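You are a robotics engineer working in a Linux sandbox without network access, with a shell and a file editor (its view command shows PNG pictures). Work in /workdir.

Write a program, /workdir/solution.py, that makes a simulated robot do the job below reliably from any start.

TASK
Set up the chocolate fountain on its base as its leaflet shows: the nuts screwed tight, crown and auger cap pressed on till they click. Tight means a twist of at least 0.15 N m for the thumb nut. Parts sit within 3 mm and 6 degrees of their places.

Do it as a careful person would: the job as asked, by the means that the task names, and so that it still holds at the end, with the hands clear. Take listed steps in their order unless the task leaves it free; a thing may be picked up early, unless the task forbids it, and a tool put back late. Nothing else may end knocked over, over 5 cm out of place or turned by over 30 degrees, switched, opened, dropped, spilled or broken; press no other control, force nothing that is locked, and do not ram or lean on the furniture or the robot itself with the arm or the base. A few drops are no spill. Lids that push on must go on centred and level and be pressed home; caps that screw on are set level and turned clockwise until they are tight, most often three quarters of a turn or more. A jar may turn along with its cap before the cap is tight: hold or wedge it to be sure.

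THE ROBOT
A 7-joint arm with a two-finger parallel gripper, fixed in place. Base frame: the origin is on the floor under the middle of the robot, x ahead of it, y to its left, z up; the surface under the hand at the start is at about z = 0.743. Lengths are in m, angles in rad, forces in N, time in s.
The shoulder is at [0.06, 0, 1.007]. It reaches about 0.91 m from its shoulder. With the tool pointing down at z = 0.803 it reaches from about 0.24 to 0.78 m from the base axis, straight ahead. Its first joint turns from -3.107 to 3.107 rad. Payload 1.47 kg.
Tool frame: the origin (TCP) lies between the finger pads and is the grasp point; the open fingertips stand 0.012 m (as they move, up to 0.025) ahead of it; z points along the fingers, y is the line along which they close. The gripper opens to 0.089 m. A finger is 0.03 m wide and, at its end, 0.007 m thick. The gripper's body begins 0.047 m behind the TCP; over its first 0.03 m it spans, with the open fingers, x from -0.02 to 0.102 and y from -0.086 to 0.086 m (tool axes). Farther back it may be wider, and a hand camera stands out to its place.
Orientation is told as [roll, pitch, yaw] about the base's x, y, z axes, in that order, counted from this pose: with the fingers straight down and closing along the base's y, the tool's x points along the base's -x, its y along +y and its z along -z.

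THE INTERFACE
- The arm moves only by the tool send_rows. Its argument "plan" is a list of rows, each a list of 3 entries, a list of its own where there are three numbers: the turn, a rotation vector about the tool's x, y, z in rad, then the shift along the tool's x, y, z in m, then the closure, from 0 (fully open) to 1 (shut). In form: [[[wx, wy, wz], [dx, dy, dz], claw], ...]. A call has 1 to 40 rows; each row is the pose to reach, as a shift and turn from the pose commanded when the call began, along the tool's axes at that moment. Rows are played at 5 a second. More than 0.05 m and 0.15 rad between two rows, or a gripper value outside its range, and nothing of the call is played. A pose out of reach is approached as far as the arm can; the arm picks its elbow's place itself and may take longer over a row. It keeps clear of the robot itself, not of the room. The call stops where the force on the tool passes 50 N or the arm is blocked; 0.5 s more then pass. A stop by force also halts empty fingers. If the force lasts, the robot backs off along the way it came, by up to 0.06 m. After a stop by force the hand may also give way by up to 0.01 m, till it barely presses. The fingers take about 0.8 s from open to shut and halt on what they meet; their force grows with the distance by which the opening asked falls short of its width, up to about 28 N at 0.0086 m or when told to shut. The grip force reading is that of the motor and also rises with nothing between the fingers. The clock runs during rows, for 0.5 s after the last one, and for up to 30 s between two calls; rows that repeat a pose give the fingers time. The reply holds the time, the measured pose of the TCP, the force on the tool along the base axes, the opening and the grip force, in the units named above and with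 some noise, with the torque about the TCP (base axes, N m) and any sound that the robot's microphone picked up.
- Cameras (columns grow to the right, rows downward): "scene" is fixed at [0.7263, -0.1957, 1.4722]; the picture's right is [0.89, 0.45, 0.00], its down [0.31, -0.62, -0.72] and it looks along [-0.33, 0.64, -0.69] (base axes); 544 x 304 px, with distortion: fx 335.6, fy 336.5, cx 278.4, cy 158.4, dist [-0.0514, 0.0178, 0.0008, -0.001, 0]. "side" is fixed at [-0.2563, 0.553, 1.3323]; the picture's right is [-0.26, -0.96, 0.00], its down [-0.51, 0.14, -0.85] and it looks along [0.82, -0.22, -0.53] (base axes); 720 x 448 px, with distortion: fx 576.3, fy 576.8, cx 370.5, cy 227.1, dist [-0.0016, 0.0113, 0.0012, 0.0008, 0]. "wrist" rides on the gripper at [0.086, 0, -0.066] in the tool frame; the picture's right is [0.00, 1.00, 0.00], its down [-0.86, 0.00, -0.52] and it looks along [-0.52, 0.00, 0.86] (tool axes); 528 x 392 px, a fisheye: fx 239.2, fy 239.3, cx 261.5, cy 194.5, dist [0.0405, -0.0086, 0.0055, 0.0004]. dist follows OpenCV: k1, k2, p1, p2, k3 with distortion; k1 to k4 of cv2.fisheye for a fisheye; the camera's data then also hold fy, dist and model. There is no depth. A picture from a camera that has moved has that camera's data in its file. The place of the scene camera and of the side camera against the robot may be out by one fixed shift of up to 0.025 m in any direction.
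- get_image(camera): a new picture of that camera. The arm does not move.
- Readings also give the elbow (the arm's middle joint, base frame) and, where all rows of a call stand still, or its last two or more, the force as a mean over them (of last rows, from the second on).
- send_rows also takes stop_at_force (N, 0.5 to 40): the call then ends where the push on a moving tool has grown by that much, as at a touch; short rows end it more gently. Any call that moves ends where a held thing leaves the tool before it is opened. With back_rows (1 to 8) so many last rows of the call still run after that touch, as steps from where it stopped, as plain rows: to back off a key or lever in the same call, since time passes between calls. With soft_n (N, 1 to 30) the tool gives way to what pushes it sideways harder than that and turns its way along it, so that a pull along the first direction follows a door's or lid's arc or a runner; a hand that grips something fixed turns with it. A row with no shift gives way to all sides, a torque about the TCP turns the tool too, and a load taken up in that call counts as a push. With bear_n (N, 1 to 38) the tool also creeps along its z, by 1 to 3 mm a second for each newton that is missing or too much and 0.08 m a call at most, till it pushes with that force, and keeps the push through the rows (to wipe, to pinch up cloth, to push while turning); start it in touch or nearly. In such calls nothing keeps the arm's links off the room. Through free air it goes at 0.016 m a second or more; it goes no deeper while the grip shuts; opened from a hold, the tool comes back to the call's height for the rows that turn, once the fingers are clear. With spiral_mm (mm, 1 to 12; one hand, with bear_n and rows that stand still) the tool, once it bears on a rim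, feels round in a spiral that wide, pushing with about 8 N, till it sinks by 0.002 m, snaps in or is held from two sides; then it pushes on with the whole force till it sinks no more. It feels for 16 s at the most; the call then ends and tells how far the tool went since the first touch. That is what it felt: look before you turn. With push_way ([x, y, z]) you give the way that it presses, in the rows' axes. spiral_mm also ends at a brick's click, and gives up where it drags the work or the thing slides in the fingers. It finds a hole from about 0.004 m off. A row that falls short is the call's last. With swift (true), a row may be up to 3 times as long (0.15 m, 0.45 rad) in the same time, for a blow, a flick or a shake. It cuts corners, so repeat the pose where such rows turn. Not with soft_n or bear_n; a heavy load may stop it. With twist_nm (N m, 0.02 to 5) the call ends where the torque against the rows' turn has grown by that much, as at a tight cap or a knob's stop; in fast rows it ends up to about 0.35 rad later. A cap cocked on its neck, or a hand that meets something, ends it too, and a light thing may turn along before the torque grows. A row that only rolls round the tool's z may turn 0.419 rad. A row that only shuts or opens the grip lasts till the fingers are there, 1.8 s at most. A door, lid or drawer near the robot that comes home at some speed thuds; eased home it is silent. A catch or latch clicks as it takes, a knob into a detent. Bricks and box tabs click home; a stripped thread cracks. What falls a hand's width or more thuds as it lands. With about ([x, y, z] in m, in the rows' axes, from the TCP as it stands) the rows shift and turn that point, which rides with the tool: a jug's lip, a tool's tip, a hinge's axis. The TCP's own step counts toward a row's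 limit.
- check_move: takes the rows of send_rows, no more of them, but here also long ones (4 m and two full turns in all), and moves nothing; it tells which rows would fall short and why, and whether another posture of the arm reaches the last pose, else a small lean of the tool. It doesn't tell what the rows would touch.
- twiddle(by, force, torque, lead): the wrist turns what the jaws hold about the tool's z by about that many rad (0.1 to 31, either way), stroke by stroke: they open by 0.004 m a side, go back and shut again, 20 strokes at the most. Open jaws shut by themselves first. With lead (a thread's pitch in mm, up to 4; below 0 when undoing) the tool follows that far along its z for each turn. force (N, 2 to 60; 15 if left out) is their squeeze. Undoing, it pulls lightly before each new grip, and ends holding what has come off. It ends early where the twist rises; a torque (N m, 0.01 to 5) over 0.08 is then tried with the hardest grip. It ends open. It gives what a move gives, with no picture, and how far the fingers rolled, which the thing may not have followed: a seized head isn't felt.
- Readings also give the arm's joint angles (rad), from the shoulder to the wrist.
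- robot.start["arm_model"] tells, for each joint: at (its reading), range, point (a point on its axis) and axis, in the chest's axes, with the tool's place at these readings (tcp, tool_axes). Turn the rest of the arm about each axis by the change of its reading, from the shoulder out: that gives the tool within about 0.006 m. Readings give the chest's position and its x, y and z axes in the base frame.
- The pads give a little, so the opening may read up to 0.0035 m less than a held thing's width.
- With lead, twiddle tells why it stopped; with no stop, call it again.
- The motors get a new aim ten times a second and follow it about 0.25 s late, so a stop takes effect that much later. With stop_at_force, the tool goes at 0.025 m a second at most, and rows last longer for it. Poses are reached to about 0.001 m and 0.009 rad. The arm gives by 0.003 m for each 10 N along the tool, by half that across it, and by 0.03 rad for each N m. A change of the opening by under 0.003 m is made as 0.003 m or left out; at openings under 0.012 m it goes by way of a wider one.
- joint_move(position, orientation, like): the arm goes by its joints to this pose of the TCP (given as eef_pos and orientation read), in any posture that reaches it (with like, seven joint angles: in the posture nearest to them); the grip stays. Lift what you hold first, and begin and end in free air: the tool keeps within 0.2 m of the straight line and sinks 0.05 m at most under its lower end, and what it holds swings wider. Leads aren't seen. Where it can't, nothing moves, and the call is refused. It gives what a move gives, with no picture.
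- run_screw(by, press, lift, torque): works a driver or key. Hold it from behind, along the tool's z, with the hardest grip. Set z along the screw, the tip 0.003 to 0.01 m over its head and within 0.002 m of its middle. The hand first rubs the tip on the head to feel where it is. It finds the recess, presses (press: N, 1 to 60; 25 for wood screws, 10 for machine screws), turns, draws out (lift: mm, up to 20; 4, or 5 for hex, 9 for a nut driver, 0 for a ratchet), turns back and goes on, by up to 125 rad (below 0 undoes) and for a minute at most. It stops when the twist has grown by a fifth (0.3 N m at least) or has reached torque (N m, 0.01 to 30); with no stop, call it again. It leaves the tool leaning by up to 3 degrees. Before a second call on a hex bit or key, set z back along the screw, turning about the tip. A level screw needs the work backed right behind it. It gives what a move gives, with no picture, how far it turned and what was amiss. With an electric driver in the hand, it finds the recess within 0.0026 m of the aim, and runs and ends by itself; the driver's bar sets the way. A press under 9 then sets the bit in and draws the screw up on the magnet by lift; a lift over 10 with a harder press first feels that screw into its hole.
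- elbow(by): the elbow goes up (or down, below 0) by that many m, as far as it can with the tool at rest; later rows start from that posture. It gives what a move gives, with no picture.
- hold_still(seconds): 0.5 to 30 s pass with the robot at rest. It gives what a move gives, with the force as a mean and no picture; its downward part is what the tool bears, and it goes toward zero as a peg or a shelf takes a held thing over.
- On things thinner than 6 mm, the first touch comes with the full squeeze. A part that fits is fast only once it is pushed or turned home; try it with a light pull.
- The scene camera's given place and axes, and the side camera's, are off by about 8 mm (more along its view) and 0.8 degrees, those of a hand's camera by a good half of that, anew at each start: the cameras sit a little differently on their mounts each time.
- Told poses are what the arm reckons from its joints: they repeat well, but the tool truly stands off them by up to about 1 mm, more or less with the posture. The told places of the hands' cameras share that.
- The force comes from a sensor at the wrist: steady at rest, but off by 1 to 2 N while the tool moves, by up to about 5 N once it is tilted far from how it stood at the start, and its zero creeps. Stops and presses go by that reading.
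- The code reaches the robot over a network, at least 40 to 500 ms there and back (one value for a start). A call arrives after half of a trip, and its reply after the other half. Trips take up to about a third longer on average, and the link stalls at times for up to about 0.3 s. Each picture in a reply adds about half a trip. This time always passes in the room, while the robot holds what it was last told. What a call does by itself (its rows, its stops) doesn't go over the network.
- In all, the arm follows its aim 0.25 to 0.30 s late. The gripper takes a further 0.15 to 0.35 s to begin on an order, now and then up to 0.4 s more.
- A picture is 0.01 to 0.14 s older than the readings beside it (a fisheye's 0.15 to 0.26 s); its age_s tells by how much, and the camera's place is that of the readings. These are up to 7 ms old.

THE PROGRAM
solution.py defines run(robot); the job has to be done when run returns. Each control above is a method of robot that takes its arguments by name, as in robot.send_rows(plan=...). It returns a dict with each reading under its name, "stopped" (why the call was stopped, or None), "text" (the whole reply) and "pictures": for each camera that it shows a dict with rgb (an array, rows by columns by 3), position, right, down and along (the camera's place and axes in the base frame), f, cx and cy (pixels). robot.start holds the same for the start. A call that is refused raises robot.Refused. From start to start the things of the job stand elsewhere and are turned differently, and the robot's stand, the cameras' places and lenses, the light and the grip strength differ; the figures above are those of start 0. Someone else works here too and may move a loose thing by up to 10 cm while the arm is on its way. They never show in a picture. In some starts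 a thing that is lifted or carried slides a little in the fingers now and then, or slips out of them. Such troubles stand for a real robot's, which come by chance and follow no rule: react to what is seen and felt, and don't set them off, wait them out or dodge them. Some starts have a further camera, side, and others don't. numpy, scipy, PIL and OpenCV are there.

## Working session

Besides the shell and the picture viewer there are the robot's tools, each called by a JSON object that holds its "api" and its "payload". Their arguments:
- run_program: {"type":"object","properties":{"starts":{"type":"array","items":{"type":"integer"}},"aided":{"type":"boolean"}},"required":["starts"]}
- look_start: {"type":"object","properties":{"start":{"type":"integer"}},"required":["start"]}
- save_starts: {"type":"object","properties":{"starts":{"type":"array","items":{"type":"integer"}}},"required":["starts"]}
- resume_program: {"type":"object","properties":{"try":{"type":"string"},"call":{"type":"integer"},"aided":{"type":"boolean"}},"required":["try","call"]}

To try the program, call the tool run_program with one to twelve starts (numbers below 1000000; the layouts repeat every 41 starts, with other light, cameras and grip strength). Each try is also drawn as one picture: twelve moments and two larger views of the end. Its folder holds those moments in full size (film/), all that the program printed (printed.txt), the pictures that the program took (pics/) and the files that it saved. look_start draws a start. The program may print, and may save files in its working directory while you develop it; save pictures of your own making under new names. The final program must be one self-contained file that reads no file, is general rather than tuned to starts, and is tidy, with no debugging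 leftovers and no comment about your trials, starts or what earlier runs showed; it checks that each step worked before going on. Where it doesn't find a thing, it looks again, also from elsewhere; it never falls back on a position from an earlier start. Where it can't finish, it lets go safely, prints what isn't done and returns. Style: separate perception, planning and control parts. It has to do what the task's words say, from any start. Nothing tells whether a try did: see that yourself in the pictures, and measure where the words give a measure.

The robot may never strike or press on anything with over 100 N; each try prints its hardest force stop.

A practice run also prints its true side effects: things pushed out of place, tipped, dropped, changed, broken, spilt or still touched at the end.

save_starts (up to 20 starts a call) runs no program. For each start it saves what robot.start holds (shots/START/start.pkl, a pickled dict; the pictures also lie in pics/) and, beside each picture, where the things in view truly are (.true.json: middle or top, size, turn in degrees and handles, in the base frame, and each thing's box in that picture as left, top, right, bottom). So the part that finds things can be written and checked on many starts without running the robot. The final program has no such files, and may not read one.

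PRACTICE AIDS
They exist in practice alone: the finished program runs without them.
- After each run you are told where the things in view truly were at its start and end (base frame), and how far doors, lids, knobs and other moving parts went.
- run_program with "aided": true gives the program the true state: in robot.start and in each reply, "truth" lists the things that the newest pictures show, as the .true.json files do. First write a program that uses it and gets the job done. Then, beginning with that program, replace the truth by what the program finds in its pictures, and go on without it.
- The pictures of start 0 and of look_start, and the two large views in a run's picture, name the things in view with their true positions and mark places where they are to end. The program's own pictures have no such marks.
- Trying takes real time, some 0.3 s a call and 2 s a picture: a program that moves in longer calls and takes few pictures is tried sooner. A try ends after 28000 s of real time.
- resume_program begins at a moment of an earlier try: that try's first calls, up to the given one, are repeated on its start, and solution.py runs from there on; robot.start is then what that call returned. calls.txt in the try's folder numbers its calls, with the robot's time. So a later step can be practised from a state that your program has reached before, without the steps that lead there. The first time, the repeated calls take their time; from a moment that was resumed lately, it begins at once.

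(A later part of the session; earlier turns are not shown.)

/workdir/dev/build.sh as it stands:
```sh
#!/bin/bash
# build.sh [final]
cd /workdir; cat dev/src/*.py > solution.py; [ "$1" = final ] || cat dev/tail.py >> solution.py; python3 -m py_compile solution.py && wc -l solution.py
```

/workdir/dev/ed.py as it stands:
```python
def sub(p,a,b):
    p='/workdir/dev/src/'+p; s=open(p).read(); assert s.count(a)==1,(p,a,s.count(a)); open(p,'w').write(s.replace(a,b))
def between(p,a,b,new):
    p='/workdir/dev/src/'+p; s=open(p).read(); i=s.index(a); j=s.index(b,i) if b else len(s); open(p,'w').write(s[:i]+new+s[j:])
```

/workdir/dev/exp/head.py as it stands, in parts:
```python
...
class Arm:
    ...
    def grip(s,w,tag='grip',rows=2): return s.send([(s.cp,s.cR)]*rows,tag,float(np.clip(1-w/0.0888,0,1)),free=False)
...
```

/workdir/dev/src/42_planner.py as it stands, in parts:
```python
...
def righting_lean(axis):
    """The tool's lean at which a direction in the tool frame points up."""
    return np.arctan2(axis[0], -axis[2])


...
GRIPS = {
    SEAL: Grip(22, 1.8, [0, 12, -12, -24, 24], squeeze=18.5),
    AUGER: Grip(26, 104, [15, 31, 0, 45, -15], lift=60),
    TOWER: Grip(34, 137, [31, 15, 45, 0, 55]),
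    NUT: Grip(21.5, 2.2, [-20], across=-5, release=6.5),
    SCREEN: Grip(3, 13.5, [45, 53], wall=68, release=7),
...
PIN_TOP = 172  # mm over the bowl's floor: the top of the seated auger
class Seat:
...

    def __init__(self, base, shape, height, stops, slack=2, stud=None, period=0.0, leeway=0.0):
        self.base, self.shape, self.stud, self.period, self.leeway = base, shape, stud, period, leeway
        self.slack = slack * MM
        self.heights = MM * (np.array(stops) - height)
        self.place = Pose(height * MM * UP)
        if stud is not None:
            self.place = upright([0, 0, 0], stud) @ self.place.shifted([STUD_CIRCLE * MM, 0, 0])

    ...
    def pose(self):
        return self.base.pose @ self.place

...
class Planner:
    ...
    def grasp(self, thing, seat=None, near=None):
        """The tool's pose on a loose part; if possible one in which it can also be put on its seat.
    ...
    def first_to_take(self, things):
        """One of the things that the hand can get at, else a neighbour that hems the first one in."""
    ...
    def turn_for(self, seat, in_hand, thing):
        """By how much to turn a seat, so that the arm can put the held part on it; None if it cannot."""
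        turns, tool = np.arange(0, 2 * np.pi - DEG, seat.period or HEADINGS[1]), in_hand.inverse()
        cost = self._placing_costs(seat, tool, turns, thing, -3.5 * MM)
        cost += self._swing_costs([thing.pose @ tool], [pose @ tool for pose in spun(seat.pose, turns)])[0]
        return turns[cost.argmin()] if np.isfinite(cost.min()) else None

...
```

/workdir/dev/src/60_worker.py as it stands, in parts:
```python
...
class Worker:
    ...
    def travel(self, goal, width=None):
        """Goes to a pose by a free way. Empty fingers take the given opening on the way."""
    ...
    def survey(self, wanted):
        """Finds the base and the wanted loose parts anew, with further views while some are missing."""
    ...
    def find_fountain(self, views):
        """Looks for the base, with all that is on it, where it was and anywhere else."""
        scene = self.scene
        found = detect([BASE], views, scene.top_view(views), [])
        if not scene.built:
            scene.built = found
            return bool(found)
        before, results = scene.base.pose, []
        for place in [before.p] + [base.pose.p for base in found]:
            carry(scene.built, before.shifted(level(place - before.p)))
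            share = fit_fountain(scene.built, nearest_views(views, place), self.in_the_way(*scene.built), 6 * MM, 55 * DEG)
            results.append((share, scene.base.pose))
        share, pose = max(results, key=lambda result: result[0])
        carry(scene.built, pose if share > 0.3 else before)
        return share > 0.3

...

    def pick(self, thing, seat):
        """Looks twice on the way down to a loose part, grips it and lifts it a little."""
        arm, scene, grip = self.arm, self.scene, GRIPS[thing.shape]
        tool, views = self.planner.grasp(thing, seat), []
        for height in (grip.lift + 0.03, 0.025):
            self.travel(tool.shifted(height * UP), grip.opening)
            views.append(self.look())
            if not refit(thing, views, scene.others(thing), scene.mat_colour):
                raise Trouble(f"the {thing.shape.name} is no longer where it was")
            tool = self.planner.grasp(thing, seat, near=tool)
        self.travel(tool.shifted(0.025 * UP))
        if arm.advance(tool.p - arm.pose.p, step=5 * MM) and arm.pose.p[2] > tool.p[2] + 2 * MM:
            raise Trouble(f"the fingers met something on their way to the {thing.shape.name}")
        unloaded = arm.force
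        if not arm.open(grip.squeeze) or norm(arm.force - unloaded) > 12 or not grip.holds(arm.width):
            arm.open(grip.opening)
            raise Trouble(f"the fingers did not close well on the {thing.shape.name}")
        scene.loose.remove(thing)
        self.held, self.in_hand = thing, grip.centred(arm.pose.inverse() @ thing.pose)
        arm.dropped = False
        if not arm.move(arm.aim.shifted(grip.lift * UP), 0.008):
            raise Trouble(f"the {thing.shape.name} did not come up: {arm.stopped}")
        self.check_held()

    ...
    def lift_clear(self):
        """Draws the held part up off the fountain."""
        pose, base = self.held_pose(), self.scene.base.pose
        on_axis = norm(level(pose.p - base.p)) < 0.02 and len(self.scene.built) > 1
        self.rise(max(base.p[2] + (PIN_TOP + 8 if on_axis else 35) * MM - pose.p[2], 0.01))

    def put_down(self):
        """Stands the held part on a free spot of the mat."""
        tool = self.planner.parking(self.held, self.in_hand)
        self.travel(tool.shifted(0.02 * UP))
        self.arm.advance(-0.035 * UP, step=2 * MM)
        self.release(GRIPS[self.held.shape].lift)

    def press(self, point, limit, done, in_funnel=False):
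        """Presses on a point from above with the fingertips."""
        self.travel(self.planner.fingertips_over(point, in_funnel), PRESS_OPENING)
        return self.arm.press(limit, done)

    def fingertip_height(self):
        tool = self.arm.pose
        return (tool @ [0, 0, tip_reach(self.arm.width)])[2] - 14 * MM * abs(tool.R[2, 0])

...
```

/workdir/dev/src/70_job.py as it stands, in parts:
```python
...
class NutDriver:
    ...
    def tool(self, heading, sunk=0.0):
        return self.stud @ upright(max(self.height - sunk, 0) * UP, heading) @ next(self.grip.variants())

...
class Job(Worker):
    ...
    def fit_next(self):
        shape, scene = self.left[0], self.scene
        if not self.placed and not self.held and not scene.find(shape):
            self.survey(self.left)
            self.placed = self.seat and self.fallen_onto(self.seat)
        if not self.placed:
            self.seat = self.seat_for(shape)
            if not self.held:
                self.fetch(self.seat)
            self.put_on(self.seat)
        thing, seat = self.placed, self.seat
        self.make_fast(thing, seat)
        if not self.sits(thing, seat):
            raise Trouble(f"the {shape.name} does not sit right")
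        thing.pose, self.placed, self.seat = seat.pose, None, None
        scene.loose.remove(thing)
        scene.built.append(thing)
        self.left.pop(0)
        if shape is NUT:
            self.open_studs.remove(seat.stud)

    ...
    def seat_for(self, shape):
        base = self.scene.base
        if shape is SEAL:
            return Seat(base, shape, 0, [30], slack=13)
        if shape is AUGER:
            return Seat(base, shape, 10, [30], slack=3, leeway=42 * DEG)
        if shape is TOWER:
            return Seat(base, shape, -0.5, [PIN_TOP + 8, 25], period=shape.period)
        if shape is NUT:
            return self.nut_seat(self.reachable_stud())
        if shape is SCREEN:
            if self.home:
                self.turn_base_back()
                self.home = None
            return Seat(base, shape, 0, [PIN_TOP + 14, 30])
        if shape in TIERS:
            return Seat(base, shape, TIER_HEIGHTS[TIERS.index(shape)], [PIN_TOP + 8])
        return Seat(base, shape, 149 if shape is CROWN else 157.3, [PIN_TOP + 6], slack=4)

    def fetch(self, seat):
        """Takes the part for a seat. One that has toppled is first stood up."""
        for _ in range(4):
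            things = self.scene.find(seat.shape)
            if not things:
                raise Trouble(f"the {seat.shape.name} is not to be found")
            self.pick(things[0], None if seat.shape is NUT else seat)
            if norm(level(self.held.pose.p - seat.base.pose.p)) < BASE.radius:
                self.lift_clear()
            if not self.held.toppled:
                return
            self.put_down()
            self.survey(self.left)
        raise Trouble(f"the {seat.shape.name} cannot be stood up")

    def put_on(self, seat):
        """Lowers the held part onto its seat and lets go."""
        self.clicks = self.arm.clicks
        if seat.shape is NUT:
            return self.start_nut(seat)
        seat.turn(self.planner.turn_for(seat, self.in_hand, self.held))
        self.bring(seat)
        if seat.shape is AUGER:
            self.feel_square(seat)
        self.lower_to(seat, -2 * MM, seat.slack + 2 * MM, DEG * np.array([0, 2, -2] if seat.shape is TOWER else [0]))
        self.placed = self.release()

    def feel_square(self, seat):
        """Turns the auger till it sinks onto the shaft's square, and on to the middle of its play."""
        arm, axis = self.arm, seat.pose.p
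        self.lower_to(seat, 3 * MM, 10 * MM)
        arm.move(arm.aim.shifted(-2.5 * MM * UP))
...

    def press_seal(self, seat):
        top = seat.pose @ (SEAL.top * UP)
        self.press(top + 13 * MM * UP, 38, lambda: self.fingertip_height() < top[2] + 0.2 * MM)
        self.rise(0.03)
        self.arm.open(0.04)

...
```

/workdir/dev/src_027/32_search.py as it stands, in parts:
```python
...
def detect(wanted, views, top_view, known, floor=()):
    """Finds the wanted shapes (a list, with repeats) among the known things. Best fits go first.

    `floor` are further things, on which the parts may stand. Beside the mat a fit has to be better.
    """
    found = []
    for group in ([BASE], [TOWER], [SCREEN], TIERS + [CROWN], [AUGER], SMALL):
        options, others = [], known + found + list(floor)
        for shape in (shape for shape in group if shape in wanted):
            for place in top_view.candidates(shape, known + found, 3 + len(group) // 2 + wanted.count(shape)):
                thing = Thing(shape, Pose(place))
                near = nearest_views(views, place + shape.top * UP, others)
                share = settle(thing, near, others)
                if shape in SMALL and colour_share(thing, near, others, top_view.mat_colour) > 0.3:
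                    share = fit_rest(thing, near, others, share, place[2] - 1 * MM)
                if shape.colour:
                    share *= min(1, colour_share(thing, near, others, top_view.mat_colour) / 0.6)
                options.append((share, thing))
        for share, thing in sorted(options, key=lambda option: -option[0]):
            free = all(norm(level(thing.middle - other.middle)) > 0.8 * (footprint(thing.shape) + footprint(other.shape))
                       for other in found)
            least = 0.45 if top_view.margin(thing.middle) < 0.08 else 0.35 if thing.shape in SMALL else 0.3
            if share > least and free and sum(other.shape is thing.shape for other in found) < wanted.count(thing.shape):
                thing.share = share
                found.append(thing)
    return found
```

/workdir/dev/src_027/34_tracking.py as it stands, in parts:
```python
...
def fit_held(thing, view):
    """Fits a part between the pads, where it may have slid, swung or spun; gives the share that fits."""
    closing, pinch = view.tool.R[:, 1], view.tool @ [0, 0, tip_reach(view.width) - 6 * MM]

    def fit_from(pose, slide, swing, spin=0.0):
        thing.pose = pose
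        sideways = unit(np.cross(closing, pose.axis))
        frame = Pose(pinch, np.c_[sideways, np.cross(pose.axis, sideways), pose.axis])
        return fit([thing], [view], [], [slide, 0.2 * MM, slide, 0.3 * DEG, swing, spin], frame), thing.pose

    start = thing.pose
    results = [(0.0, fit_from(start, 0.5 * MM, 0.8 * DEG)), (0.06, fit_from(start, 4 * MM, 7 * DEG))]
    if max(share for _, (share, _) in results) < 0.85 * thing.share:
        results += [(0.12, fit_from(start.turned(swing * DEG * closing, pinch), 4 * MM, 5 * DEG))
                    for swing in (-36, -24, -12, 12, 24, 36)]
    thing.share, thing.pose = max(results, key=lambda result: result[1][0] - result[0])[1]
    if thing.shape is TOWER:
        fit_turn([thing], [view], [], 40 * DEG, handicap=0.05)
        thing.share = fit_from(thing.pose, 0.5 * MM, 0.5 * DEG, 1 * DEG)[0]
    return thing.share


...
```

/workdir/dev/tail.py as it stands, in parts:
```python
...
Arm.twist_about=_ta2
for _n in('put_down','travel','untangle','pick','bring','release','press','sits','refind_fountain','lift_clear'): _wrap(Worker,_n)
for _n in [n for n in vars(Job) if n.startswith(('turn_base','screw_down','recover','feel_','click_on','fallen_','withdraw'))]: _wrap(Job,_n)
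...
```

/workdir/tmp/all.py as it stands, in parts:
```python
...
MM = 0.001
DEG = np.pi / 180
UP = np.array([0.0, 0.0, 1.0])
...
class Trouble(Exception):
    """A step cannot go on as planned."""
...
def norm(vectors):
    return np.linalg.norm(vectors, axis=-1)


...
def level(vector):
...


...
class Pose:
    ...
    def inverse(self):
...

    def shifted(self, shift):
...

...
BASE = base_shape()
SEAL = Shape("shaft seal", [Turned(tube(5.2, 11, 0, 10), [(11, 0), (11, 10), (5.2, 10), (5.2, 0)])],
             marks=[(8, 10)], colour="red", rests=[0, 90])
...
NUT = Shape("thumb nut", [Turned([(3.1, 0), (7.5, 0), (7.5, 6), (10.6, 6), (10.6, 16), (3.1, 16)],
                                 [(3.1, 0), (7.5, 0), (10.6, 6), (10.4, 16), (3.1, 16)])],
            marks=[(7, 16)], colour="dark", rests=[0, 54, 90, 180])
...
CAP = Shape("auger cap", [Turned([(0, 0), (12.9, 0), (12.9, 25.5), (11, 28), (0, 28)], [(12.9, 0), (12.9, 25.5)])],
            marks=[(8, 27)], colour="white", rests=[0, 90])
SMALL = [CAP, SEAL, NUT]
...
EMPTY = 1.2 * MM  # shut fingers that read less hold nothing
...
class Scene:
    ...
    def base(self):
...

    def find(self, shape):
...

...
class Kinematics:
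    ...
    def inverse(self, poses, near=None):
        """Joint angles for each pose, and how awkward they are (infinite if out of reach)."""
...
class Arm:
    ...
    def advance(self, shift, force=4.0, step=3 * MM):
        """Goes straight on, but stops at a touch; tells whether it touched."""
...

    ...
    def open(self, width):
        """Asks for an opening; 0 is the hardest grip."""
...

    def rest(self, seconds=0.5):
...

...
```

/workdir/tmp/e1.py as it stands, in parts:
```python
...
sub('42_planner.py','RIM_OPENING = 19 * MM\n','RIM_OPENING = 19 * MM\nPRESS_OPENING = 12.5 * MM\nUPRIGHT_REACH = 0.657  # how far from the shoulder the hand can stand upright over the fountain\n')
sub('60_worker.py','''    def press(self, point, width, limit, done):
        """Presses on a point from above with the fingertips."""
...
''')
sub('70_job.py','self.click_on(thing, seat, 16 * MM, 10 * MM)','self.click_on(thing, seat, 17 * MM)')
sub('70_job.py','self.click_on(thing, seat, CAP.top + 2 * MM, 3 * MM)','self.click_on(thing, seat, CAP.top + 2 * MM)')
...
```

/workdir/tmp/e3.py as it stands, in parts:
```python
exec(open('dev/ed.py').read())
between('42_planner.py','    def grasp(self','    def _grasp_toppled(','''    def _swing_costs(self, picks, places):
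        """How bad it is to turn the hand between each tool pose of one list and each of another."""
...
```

```bash
cd /workdir; W=190 dev/L 027_start16 555 572 | sed 's/ e[0-9.]* / /; s/stopped in row/st/' | cut -c1-150| head -32; W=190 dev/L 027_start16 620 660 | grep -v "travel\|hold 0\|view" | sed 's/ q \[[^]]*\] e[0-9.]*//' | cut -c1-150 | head -48
```

```text
 555 1395.0 . elbo 0 [814.2 191.9 825.5] F [ 0.5 -0.2 -1.1] T0.07 h-110.6 w 54.7 g 28 q [-0.1 1.2 0.4 1. 0.9 0.9 -1.9] e1.08
 556 1405.6 . send 36 [ 631.3 355.9 1039.2] F [ 0.8 -0.9 -1.1] T-0.03 h133.6 w 54.7 g 28 q [-1.7 -1.2 1.8 1.1 0.1 1.3 1.4] e1.11
 557 1407.0 . send 3 [ 631.6 356. 1037.8] F [ 0.4 -1. -1. ] T0.03 h133.6 w 54.7 g 28 q [-1.7 -1.2 1.8 1.1 0.1 1.3 1.4] e1.11
 558 1408.8 . elbo 0 [ 631.7 355.4 1038.8] F [ 0.6 -0.6 -1.3] T-0.03 h133.6 w 54.7 g 28 q [-1.9 -0.8 2.5 1.1 -0.7 1.4 1.7] e1.17
 558 1408.8 < travel cpu1
 558 1408.8 > lower_to seat[640.4 345.8 851.1] 0.1437
 558 1408.8 < lower_to h 144.5 cpu0
 559 1410.2 . send 3 [ 631.8 355.3 1038.2] F [ 0.9 -1. -0.9] T-0.03 h133.7 w 54.7 g 28 q [-1.9 -0.8 2.5 1.1 -0.7 1.4 1.7] e1.17
 560 1411.5 . hold 0 [ 631.8 355.3 1038.3] F [ 0.9 -0.9 -1.1] T-0.03 h133.7 w 54.7 g 28 q [-1.9 -0.8 2.5 1.1 -0.7 1.4 1.7] e1.17
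 561 1411.5 view 62
 561 1411.5 = fit_held <largest tier [641. 345.5 995.1] t0.2 s0.67> -> <largest tier [640.8 345.5 994.8] t0.3 s0.56> 0.5558
 561 1411.5 = fit_fountain <base [640.4 345.8 814.8] t0.0 y43.4 s0.55> -> <base [639.8 346. 814.8] t0.0 y43.4 s0.55> 0.4602
 562 1413.9 . send 3 [ 630.7 356.2 1039.3] F [ 0.8 -1.1 -0.6] T0.00 h133.7 w 54.7 g 28 q [-1.9 -0.8 2.5 1.1 -0.7 1.4 1.7] e1.17
 563 1415.5 . send 3 [ 630.6 355. 1037.8] F [ 0.5 -0.9 -0.9] T0.00 h133.5 w 54.7 g 28 q [-1.9 -0.8 2.5 1.1 -0.7 1.4 1.7] e1.18
 563 1415.5 < bring cpu2
 563 1415.5 > lower_to seat[639.8 346. 851.1] -0.0020 0.0040 [0.0]
 564 1424.3 . send 40 {'stop_at_force': 4.0} [630.9 355.2 918.8] F [ 0.6 -0.8 -1. ] T-0.03 h133.5 w 54.7 g 28 q [-1.9 -0.9 2.6 1.2 -0.7 1.2 1.9] e1.15
 565 1427.2 . send 11 {'stop_at_force': 4.0} [631.1 355.7 896.9] F [ 0.6 -0.8 0. ] T-0.02 h133.4 w 54.7 g 28 q [-1.9 -1. 2.6 1.2 -0.7 1.2 1.9] st 10: 
 566 1428.5 . send 2 [630.9 355.4 899.9] F [ 0.8 -0.6 -1.2] T-0.05 h133.5 w 54.7 g 28 q [-1.9 -1. 2.5 1.2 -0.7 1.2 1.9] e1.14
 567 1429.9 . send 3 [631. 355.4 899.9] F [ 1. -0.7 -1.1] T-0.07 h133.5 w 54.7 g 28 q [-1.9 -1. 2.5 1.2 -0.7 1.2 1.9] e1.14
 568 1431.3 . send 3 [630.3 355.3 899.5] F [ 1.9 1.8 -1.4] T-0.02 h133.4 w 54.7 g 27 q [-1.9 -1. 2.5 1.3 -0.7 1.2 1.9] e1.14
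 569 1432.8 . send 3 [630.3 355.3 900.4] F [ 4.4 2.9 -1.8] T0.01 h132.8 w 54.7 g 27 q [-1.9 -1. 2.5 1.3 -0.7 1.2 1.9] e1.14
 570 1434.5 . send 5 {'stop_at_force': 4.0} [630.3 355.3 897.3] F [ 1.5 0.3 -0.4] T-0.08 h132.6 w 54.7 g 28 q [-1.9 -1. 2.5 1.3 -0.7 1.2 2. ] st 4: th
 571 1435.8 . send 2 [630.3 355.3 899.9] F [ 1.2 -0.8 -1.3] T-0.04 h132.5 w 54.7 g 28 q [-1.9 -1. 2.5 1.3 -0.7 1.2 1.9] e1.14
 572 1437.2 . send 3 [630.9 355.7 899.7] F [-1.2 -1.3 -1.1] T-0.07 h132.7 w 54.7 g 28 q [-1.9 -1. 2.5 1.2 -0.6 1.2 1.9] e1.14
 620 1505.4 . send 6 {'stop_at_force': 4.0} [630.6 356.4 900.6] F [ 0.8 -1.1 -1. ] T-0.08 h133.2 w 54.7 g 27 stopped in row 4: the force on th
 621 1506.6 . send 2 [630.6 356.5 903.3] F [ 0.8 -1.1 -0.9] T-0.04 h133.3 w 54.7 g 27
 622 1508.1 . send 3 [630.2 355.5 902.7] F [ 5.6 1.7 -2.1] T0.05 h133.3 w 54.7 g 27
 623 1509.5 . send 3 [630.1 355.5 902.9] F [ 7. 2.5 -3.3] T0.05 h133.3 w 54.7 g 27
 624 1511.0 . send 3 [629.6 355.3 903.6] F [ 8.6 3.3 -3.6] T0.08 h133.2 w 54.7 g 27
 625 1512.4 . send 3 [628.9 355.3 904.2] F [ 9.2 4.1 -2.3] T0.10 h133.1 w 54.7 g 27
 626 1513.9 . send 6 {'stop_at_force': 4.0} [629.5 355.9 903.6] F [ 1.3 -0.8 -1. ] T-0.03 h132.7 w 54.7 g 28 stopped in row 3: the force on th
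 626 1513.9 TROUBLE lower_to the largest tier does not go down
 626 1513.9 > recover
 626 1513.9 > lift_clear
 627 1516.8 . send 10 [ 628.5 355.9 1038.3] F [ 0.7 -0.7 -1.1] T-0.03 h132.7 w 54.7 g 27
 627 1516.8 < lift_clear cpu0
 629 1518.1 = fit_held <largest tier [638.3 346.2 994.8] t0.5 s0.56> -> <largest tier [638.4 346.2 994.3] t0.6 s0.56> 0.5616
 629 1518.1 > refind_fountain
 630 1520.4 . elbo 0 [ 629. 355.8 1038.6] F [ 0.5 -0.7 -1. ] T-0.02 h132.7 w 54.7 g 28
 631 1523.7 . send 12 [ 499.8 382. 1013.2] F [ 0.8 -0.8 -0.8] T0.03 h165.7 w 54.7 g 27
 634 1531.0 . send 22 [ 604.2 205.5 1013.7] F [ 0.6 -0.6 -1.4] T0.07 h-104.3 w 54.7 g 27
 636 1532.3 = fit_fountain <base [639.8 346. 814.8] t0.0 y43.4 s0.55> -> <base [639.4 346.4 816.3] t0.0 y43.4 s0.55> 0.4644
 636 1532.3 = fit_fountain <base [639. 346.2 814.8] t0.0 y43.4 s0.55> -> <base [639.4 346.4 816.3] t0.0 y43.4 s0.55> 0.4639
 636 1532.3 < refind_fountain cpu2
 636 1532.3 < recover cpu3
 636 1532.3 > fit_next
 636 1532.3 > bring seat[639.4 346.4 852.6]
 637 1543.2 . send 36 [ 630.3 356.4 1040.4] F [ 0.8 -1. -1. ] T-0.03 h133.9 w 54.7 g 27
 638 1545.2 . elbo 0 [ 630.3 356.2 1040.4] F [ 0.7 -0.5 -1.5] T-0.06 h133.7 w 54.7 g 27
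 638 1545.2 > lower_to seat[639.4 346.4 852.6] 0.1437
 638 1545.2 < lower_to h 143.9 cpu0
 639 1546.6 . send 3 [ 630.2 356.3 1039.8] F [ 0.6 -0.7 -1.1] T-0.03 h133.9 w 54.7 g 27
 641 1547.9 = fit_held <largest tier [639.6 346.4 995.9] t0.1 s0.56> -> <largest tier [639.8 346.3 995.7] t0.4 s0.57> 0.5741
 641 1547.9 = fit_fountain <base [639.4 346.4 816.3] t0.0 y43.4 s0.55> -> <base [639.7 346.3 816.1] t0.0 y43.4 s0.55> 0.4190
 642 1550.1 . send 3 [ 630.2 356.1 1040.8] F [ 0.8 -0.7 -1. ] T-0.04 h133.3 w 54.7 g 27
 642 1550.1 < bring cpu1
 642 1550.1 > lower_to seat[639.7 346.3 852.4] -0.0020 0.0040 [0.0]
 643 1558.9 . send 40 {'stop_at_force': 4.0} [630.5 356.2 920.8] F [ 0.4 -1.4 -1.2] T-0.02 h133.5 w 54.7 g 26
 644 1561.9 . send 11 {'stop_at_force': 4.0} [631. 356.3 897. ] F [ 0.6 -1.1 0.4] T-0.03 h133.4 w 54.7 g 27 stopped in row 10: the force on 
 644 1561.9 < lower_to h 0.4 cpu0
 644 1561.9 > release
 645 1563.3 . send 1 [631. 356.3 897. ] F [ 1.1 -1.1 -0.2] T-0.04 h133.4 w 65.0 g 0
 646 1565.0 . send 4 [630.6 356.2 927.2] F [ 0.7 -1. -0.5] T-0.02 h133.4 w 65.0 g 0
 646 1565.0 < release <largest tier [640.5 346.5 852.9] t0.3 s0.57> cpu0
 646 1565.0 > sits <largest tier [640.5 346.5 852.9] t0.3 s0.57> seat[639.7 346.3 852.4]
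 648 1566.3 = fit_fountain <base [639.7 346.3 816.1] t0.0 y43.4 s0.55> -> <base [638.8 346.4 816.5] t0.0 y43.4 s0.55> 0.2768
 648 1566.3 = fit_seated <largest tier [640.5 346.5 852.9] t0.3 s0.57> -> <largest tier [639.7 346.3 852.4] t1.2 s0.81> 0.8087
 648 1566.3 < sits True cpu0
 648 1566.3 < fit_next DONE 8 cpu1
 648 1566.3 > fit_next
 648 1566.3 > pick <large tier [667.7 42.8 742.4] t0.5 s0.55> seat[638.8 346.4 882. ]
 648 1566.3 > untangle
```

```bash
cd /workdir; cat > dev/t55.py <<'EOF'
# seal press tables
import re,glob,sys,numpy as np
for f in sorted(glob.glob('/workdir/runs/%s_start*/log.txt'%sys.argv[1])):
    on=False; out=[]; z0=None
    for l in open(f):
        if '> press' in l: on=True
        elif '< press' in l: break
        elif on and '. send' in l:
            m=re.search(r'\[([^\]]*)\] F \[([^\]]*)\]',l); p=np.array(m[1].split(),float); F=np.array(m[2].split(),float)
            if 'stop_at' in l: z0=p[2]
            if z0: out.append('%.0f:%.0f'%(z0-p[2],F[2])+('!' if 'stopped' in l and 'stop_at' not in l else ''))
    print(f[14:-8],' '.join(out))
EOF
python dev/t55.py '02[67]' | cut -c1-220; W=330 dev/L 027_start12 36 70 | grep -B2 -A1 "50 N\|passed" | sed 's/ q \[[^]]*\] e[0-9.]*//' | head; grep -h -i "force" runs/027_start12/printed.txt | head -3
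```

```text
026_start0 0:1 0:2 0:5 1:6 1:7 1:8 3:8 3:9 3:12 4:12 6:11 7:11 -8:-0
026_start1 0:1 0:2 0:4 0:6 0:8 0:9 0:12 0:12 0:14 0:15 0:18 0:19 0:21 0:22 0:23 0:26 0:27 1:28 0:30 1:31 1:32 0:34 1:36 1:38 -6:0!
026_start10 0:1 0:2 0:4 0:5 0:8 1:8 2:10 2:11 2:13 3:14 4:14 6:12 7:14 -8:-0
026_start2 0:0 0:1 0:4 0:5 2:6 2:8 2:9 3:10 6:8 6:9 -8:-0
026_start20 0:-0 0:2 0:5 1:7 1:9 2:10 2:10 3:13 3:15 3:16 5:16 7:16 8:17 -8:-1
026_start3 0:0 0:3 0:7 0:8 1:10 1:11 3:11 4:11 6:11 -8:0
026_start4 0:0 0:2 0:6 2:6 2:6 2:8 5:8 6:8 7:9 -8:-0
026_start5 0:1 0:2 1:5 1:5 2:6 2:9 2:10 4:10 4:12 4:14 5:15 6:15 8:14 9:15 -8:0
026_start7 0:0 0:2 0:6 0:8 2:7 2:10 3:10 4:12 4:14 4:16 6:16 7:16 8:17 -8:-0
026_start8 0:1 0:2 0:5 0:8 2:6 3:9 3:10 4:10 4:14 5:14 6:14 8:13 9:13 -8:0
027_start10 0:1 0:2 0:5 0:5 0:8 0:9 0:11 0:12 2:12 2:12 3:12 5:12 7:12 8:12 10:12 13:12 13:12 14:14 -8:-0
027_start11 0:0 0:2 0:4 1:5 2:6 2:7 2:8 2:11 2:11 4:11 4:13 4:15 4:16 4:17 5:17 8:16 8:17 -8:0
027_start12 0:1 0:3 0:5 0:5 0:7 0:8 0:11 0:12 0:14 0:15 0:18 0:19 1:20 1:22 1:24 1:25 9:1! 1:-0
027_start13 0:-0 0:2 0:4 0:5 1:8 2:8 3:8 3:11 3:12 5:11 6:11 7:11 -9:-0
027_start14 0:0 -0:2 2:3 2:3 3:5 5:4 5:6 5:6 5:8 6:10 6:11 6:12 7:14 6:1! 6:-0!
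027_start16 0:1 0:2 1:4 4:-0 6:-0 8:-0 9:0 9:2 9:3 10:5 10:6 10:7 10:9 10:10 10:11 11:12 14:10 15:10 18:10 18:11 -8:-0
027_start20 0:1 0:2 0:6 1:6 1:8 1:10 2:12 3:11 3:14 3:16 5:16 6:16 7:16 -8:-0
027_start21 0:1 0:2 0:6 0:7 2:8 2:9 2:11 3:12 5:11 6:11 7:13 -7:0
027_start24 0:1 0:3 0:3 0:6 0:8 0:8 0:11 0:12 0:14 6:9 6:10 6:13 7:13 8:14 -9:-0
027_start28 
027_start7 0:-0 0:2 0:5 0:8 0:9 1:11 2:12 2:13 2:15 2:17 5:16 6:16 7:17 -9:-0
027_start9 0:1 0:3 0:7 0:8 1:9 1:10 1:13 3:13 4:12 6:12 -8:0
 65 117.8 . send 2 [605.5 383.7 858. ] F [ 0.2 -0.4 23.5] T0.01 h-179.9 w 12.9 g 2
 66 118.8 . send 2 [605.5 383.7 858. ] F [-0.3 -0.6 24.7] T0.00 h-179.9 w 12.9 g 2
 67 120.0 . send 2 [604.8 383.1 850.1] F [ 0.1 -0.1 1.4] T0.00 h-179.9 w 12.1 g 0 stopped in row 2: the force on the tool passed its limit at 50 N (the readings are from af
 68 121.5 . send 4 [604.7 383.4 857.9] F [ 0.2 -0.2 -0.2] T-0.01 h-179.9 w 12.1 g 0
```

```bash
cd /workdir; W=170 dev/L 026_start1 | grep -v "fit_fount" | sed -n '4,30p' | cut -c1-140; W=190 dev/L 026_start1 70 130 | grep send | sed 's/ q \[[^]]*\] e[0-9.]*//' | awk 'NR%2' | cut -c1-120 | head -30; W=190 dev/L 027_start12 34 52 | grep -v "travel\|hold" | sed 's/ q \[[^]]*\] e[0-9.]*//' | cut -c1-140 | head -24
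```

```text
 18 26.2 > pick <shaft seal [440.1 636.1 743.5] t1.8 s0.79> seat[609.8 391.4 815.1]
 21 47.8 = refit <shaft seal [440.1 636.1 743.5] t1.8 s0.79> -> <shaft seal [440.8 636.2 743.3] t2.7 s0.75> True
 24 51.4 = refit <shaft seal [440.8 636.2 743.3] t2.7 s0.75> -> <shaft seal [440.8 636. 743.4] t3.6 s0.72> True
 30 60.6 = fit_held <shaft seal [440.2 636.2 783.3] t3.6 s0.72> -> <shaft seal [439.7 635.3 781.3] t1.8 s0.72> 0.7172
 30 60.6 > bring seat[609.8 391.4 815.1]
 31 65.0 > lower_to seat[609.8 391.4 815.1] 0.0300
 31 65.0 < lower_to h 30.0 cpu0
 34 67.3 = fit_held <shaft seal [609.7 391.2 845.2] t0.2 s0.72> -> <shaft seal [609.6 391.2 845.2] t0.3 s0.53> 0.5283
 35 68.8 > lower_to seat[609.9 391.4 815.6] -0.0020 0.0150 [0.0]
 36 71.4 < lower_to h 6.5 cpu0
 36 71.4 > release
 38 74.0 > press [0.6099, 0.3914, 0.8366] 0.0125 38 
 65 109.8 < press False cpu0
 67 112.6 > sits <shaft seal [609.8 392.1 822.1] t0.2 s0.53> seat[609.9 391.4 815.6]
 69 113.7 = fit_seated <shaft seal [609.8 392.1 822.1] t0.2 s0.53> -> <shaft seal [610.7 391.7 823.8] t0.3 s0.79> 0.7893
 69 113.7 < sits False cpu0
 69 113.7 TROUBLE fit_next the shaft seal does not sit right
 69 113.7 > recover
 71 117.0 > refind_fountain
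 77 128.9 < refind_fountain cpu3
 77 128.9 > sits <shaft seal [610.7 391.7 823.8] t0.3 s0.79> seat[609.9 391.4 815.6]
 79 132.3 = fit_seated <shaft seal [610.7 391.7 823.8] t0.3 s0.79> -> <shaft seal [610. 391.3 822.5] t1.0 s0.83> 0.8295
 79 132.3 < sits False cpu0
 79 132.3 < recover cpu3
 79 132.3 > fit_next
 79 132.3 > press [0.6095, 0.3909, 0.8366] 0.0125 38 
 93 156.6 < press True cpu0
 70 115.4 . send 1 [608.9 391.6 895. ] F [ 0. -0.4 0.5] T0.01 h89.9 w 46.1 g 0 q [-0.1 1.1 1.3]
 72 121.9 . send 17 [ 499.6 410.2 1034.4] F [ 0.1 0.1 -0.3] T-0.02 h170.4 w 88.7 g 0 q [0. 1.7 1. ]
 80 140.4 . send 29 [609.2 391. 870.9] F [-0.1 -0.5 0. ] T0.01 h90.2 w 12.1 g 0 q [-0.3 1.1 1.2]
 82 144.0 . send 2 [609.6 391.3 858.1] F [-0.2 -0.2 1.8] T0.00 h90.2 w 12.4 g 0 q [-0.3 1.1 1.2]
 84 146.1 . send 2 [609.3 391.2 857. ] F [-0.4 -1.3 4.7] T0.00 h90.1 w 12.4 g 0 q [-0.3 1.1 1.2]
 86 148.1 . send 2 [609.4 391.2 856.8] F [-2.6 -2.1 8.1] T0.00 h90.2 w 12.4 g 0 q [-0.3 1.1 1.2]
 88 150.1 . send 2 [609.2 391. 854.9] F [-0.3 -1.1 9.1] T0.01 h90.2 w 12.4 g 0 q [-0.3 1.1 1.2]
 90 152.1 . send 2 [609.5 390.9 853.9] F [-1.5 -1.9 11. ] T0.01 h90.2 w 12.4 g 1 q [-0.3 1.1 1.2]
 92 154.2 . send 2 [609.3 390.6 850.3] F [-0.9 -0.6 10.4] T0.01 h90.2 w 12.4 g 1 q [-0.3 1.2 1.2]
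 94 158.0 . send 4 [609.4 390.8 896.7] F [-0.1 -0.2 -0.3] T0.00 h90.1 w 12.1 g 0 q [-0.3 1.1 1.3]
 98 163.5 . send 9 [450.4 427.9 965.3] F [-0.3 -0.2 -0.1] T0.02 h85.4 w 40.0 g 0 q [-0.4 1.2 1.6]
 104 170.9 . send 5 [450.9 428.4 901.3] F [ 0.3 -0.4 -0.2] T-0.01 h84.9 w 40.0 g 0 q [-0.4 1.4 1.4]
 106 174.5 . send 1 [450.5 428.4 876.1] F [-0.3 -0.4 -0.1] T0.01 h84.9 w 25.9 g 28 q [-0.4 1.4 1.3]
 110 184.3 . send 26 [608.9 390.7 977.4] F [-0.1 -0.4 -0.3] T0.00 h-147.7 w 25.9 g 28 q [-0.1 1.4 1. ]
 114 188.1 . send 3 [609. 390.7 977.6] F [ 0. -0.3 -0.3] T0.01 h-147.2 w 25.9 g 28 q [-0.1 1.4 1. ]
 116 191.0 . send 2 [608.2 390.5 969. ] F [-0.5 -0.7 2.7] T0.01 h-147.2 w 25.9 g 28 q [-0.1 1.4 0.9]
 118 198.5 . send 40 {'twist_nm': 0.12} [608. 391.1 966.3] F [ 0.3 -0.1 -0.1] T0.00 h-177.0 w 25.9 g 28 q [-0.2 1.4 1. ]
 120 202.8 . send 5 [608.1 391.3 966.7] F [-0.1 -0.5 0. ] T0.02 h173.7 w 25.6 g 28 q [-0.2 1.3 1.1]
 122 205.9 . send 1 [608.2 391.2 956. ] F [ 0.2 -0.2 0. ] T0.01 h173.7 w 35.6 g 0 q [-0.2 1.3 1. ]
 126 212.2 . send 13 [532. 610.3 980.4] F [ 0. -0.2 -0.2] T0.00 h-140.4 w 47.5 g 0 q [-0. 1.1 0.8]
 130 217.0 . send 6 [533.3 611.4 934.7] F [ 0.2 0.1 -0.3] T0.00 h-140.3 w 47.5 g 0 q [-0. 1.2 0.7]
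 35 77.3 view 9
 35 77.3 = fit_held <shaft seal [605.7 383.9 845.1] t0.2 s0.57> -> <shaft seal [605.6 383.9 845. ] t0.1 s0.56> 0.5627
 35 77.3 = fit_fountain <base [605.8 383.6 815.2] t0.0 y45.1 s0.58> -> <base [606.3 383.9 815.4] t0.0 y45.6 s0.58> 0.5578
 36 78.9 . send 3 [606.8 384.3 872.2] F [0. 0.1 0. ] T0.00 h-144.8 w 19.5 g 3
 36 78.9 < bring cpu0
 36 78.9 > lower_to seat[606.3 383.9 815.4] -0.0020 0.0150 [0.0]
 37 80.8 . send 13 {'stop_at_force': 4.0} [606.9 384.2 861.6] F [-0.1 0.2 0. ] T-0.01 h-144.8 w 20.3 g 5 stopped in row 6: the force on t
 38 81.8 . send 2 [607.1 384.5 865. ] F [-0.1 0. 0. ] T0.00 h-144.8 w 20.3 g 5
 39 83.1 . send 3 [607.5 382.9 865.9] F [0.1 0. 0.2] T-0.01 h-144.8 w 20.3 g 5
 40 84.4 . send 3 [608. 384.2 864.9] F [-0.1 0. 0.1] T0.00 h-144.3 w 20.3 g 4
 41 85.7 . send 11 {'stop_at_force': 4.0} [607.8 384. 862.3] F [0.2 0. 0.1] T-0.01 h-144.3 w 20.3 g 4 stopped in row 4: the force on the 
 42 86.8 . send 2 [607.9 384. 865.7] F [-0.2 0. -0.1] T-0.01 h-144.3 w 20.3 g 4
 43 88.1 . send 3 [607.4 385.5 865.4] F [ 0. 0. -0.1] T-0.01 h-144.3 w 20.3 g 4
 44 89.5 . send 11 {'stop_at_force': 4.0} [607.2 385. 862.1] F [-0.1 -0.4 0.1] T0.00 h-144.3 w 20.3 g 5 stopped in row 4: the force on th
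 45 90.5 . send 2 [607.4 385.3 865.6] F [ 0.2 -0.1 -0.1] T0.00 h-144.3 w 20.3 g 5
 46 91.8 . send 3 [606. 384.1 866. ] F [0.2 0. 0. ] T-0.01 h-144.3 w 20.3 g 4
 47 94.1 . send 11 {'stop_at_force': 4.0} [606.3 384.5 850. ] F [0.5 0. 0.6] T-0.01 h-144.3 w 20.3 g 4 stopped in row 8: the force on the 
 47 94.1 < lower_to h 7.5 cpu0
 47 94.1 > release
 48 95.4 . send 1 [606.3 384.5 850. ] F [ 0.1 -0.2 0.1] T0.00 h-144.3 w 31.2 g 0
 49 96.9 . send 4 [606. 384.1 880.1] F [ 0. -0.1 0. ] T-0.01 h-144.3 w 31.2 g 0
 49 96.9 < release <shaft seal [605.7 384.2 822.9] t0.1 s0.56> cpu0
 49 96.9 > press [0.6063, 0.3839, 0.8364] 0.0125 38 
 50 100.0 . send 9 [606.3 384.6 871.4] F [0.2 0.1 0.2] T-0.01 h-179.9 w 12.1 g 0
```

```bash
cd /workdir; cat > tmp/e4.py <<'EOF'
exec(open('dev/ed.py').read())
# in-hand fit
sub('34_tracking.py','''    start = thing.pose
    results = [(0.0, fit_from(start, 0.5 * MM, 0.8 * DEG)), (0.06, fit_from(start, 4 * MM, 7 * DEG))]
''','''    start, handicap = thing.pose, 0.14 if thing.shape in SMALL else 0.06
    results = [(0.0, fit_from(start, 0.5 * MM, 0.8 * DEG)), (handicap, fit_from(start, 4 * MM, 7 * DEG))]
''')
sub('34_tracking.py','results += [(0.12, fit_from','results += [(2 * handicap, fit_from')
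sub('42_planner.py','stops, slack=2, stud=None','stops, slack=4, stud=None')
sub('70_job.py','[PIN_TOP + 6], slack=4)','[PIN_TOP + 6], slack=5)')
sub('70_job.py','[30], slack=3, leeway','[30], leeway')
sub('70_job.py','''        self.press(top + 13 * MM * UP, 38, lambda: self.fingertip_height() < top[2] + 0.2 * MM)
''','''        for limit in (22, 25, 28):
            if self.press(top + 13 * MM * UP, limit + self.setbacks, lambda: self.fingertip_height() < top[2] + 0.2 * MM):
                break
''')
sub('70_job.py','''    def press_seal(self, seat):
''','''    def press_seal(self, seat):
        """Pushes the seal down its shaft. Where it jams, it is eased and pushed anew."""
''')
# pick
sub('60_worker.py','''        tool, views = self.planner.grasp(thing, seat), []
        for height in (grip.lift + 0.03, 0.025):
''','''        tool, views = self.planner.grasp(thing, seat), []
        self.come_down(tool.shifted((grip.lift + 0.03) * UP), grip.opening)
        for height in (grip.lift + 0.03, 0.025):
''')
sub('60_worker.py','''    def pick(self, thing, seat):
''','''    def come_down(self, tool, width):
        """Goes down to a pose among the tall loose parts by touch, since they may have been moved."""
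        tops = [thing.pose.p[2] + thing.shape.top for thing in self.scene.loose if norm(thing.pose.p - tool.p) < 0.35]
        drop = max(tops, default=0) + 0.025 - tool.p[2]
        if drop > 0.02 and np.isfinite(self.arm.kinematics.inverse([tool.shifted(drop * UP)])[1][0]):
            self.travel(tool.shifted(drop * UP), width)
            if self.arm.advance(-drop * UP, 5, 5 * MM):
                raise Trouble("the hand met something on its way down")

    def pick(self, thing, seat):
''')
between('70_job.py','    def fetch(self','    def put_on(','''    def fetch(self, seat):
        """Takes the part for a seat.

        What hems it in is set aside first, and so is the part itself till it can be gripped as it has to be.
        """
        for _ in range(5):
            things = self.scene.find(seat.shape)
            if not things:
                raise Trouble(f"the {seat.shape.name} is not to be found")
            thing = self.planner.first_to_take(things)
            toppled = thing.toppled
            self.pick(thing, seat if thing in things and seat.shape is not NUT else None)
            if norm(level(thing.pose.p - seat.base.pose.p)) < BASE.radius:
                self.lift_clear()
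            if self.suits(seat):
                return
            self.put_down()
            if toppled or thing.toppled:
                self.survey(self.left)
        raise Trouble(f"the {seat.shape.name} cannot be gripped as it has to be")

    def suits(self, seat):
        """Whether the hand holds the part for a seat, and so that it can put it on."""
        if self.held.shape is not seat.shape or self.held.toppled:
            return False
        if seat.shape is NUT:
            lean_off = righting_lean(self.in_hand.axis) - GRIPS[NUT].leans[0]
            return abs(lean_off) < 7 * DEG and self.arm.width < GRIPS[NUT].width + 1 * MM
        return self.planner.turn_for(seat, self.in_hand, self.held) is not None

''')
sub('70_job.py','''            self.seat = self.seat_for(shape)
            if not self.held:
''','''            self.seat = self.seat_for(shape)
            if self.held and not self.suits(self.seat):
                self.put_down()
            if not self.held:
''')
sub('70_job.py','''        scene = self.scene
        if self.held and self.arm.width > EMPTY:
''','''        scene = self.scene
        self.arm.rest(1.0)
        if self.held and self.arm.width > EMPTY:
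''')
sub('32_search.py','''else 0.35 if thing.shape in SMALL else 0.3
''','''else {BASE: 0.24, CAP: 0.35, SEAL: 0.35, NUT: 0.35}.get(thing.shape, 0.3)
''')
EOF
python tmp/e4.py; dev/build.sh; grep -n "share > 0.3" dev/src/*.py; grep -h "fit_fountain" runs/02[67]_start*/log.txt | awk '{print $NF}' | sort -n | awk '{a[NR]=$1} END{print a[1],a[2],a[3],a[5],a[10],a[20],a[50],a[int(NR/2)],NR}'
```

```text
2404 solution.py
dev/src/42_planner.py:110:        return thing.share > 0.3 and norm(level(thing.pose.p - self.pose.p)) < 4 * MM
dev/src/60_worker.py:139:        carry(scene.built, pose if share > 0.3 else before)
dev/src/60_worker.py:140:        return share > 0.3
0.0908 0.1184 0.1355 0.1748 0.2694 0.3082 0.3647 0.5106 994
```

```bash
cd /workdir; sed -i 's/carry(scene.built, pose if share > 0.3 else before)/carry(scene.built, pose if share > 0.25 else before)/; s/^        return share > 0.3$/        return share > 0.25/' dev/src/60_worker.py; sed -i "s/for _n in('put_down','travel',/for _n in('come_down','put_down','travel',/" dev/tail.py; dev/build.sh; python -m pyflakes solution.py 2>&1 | head
rm -rf dev/src_028; cp -r dev/src dev/src_028; timeout 500 python dev/t19.py 0 4 20 28 | cut -c1-250
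```

```text
2404 solution.py
python3.13: No module named pyflakes
0 7s shaft 0 p0.0 | thumb 20 s0 turn-70/-55 miss4 az-100 s40 back55/55 off3 r656 | crown 25 p0.0 | auger 25 p0.0
4 5s shaft 0 p0.0 | crown 25 p0.0 | auger 25 p0.0
20 5s shaft 12 p0.0 | crown 25 p0.0 | auger 25 p0.0
28 5s shaft 0 p0.0 | crown 25 p0.0 | auger 25 p0.0
```

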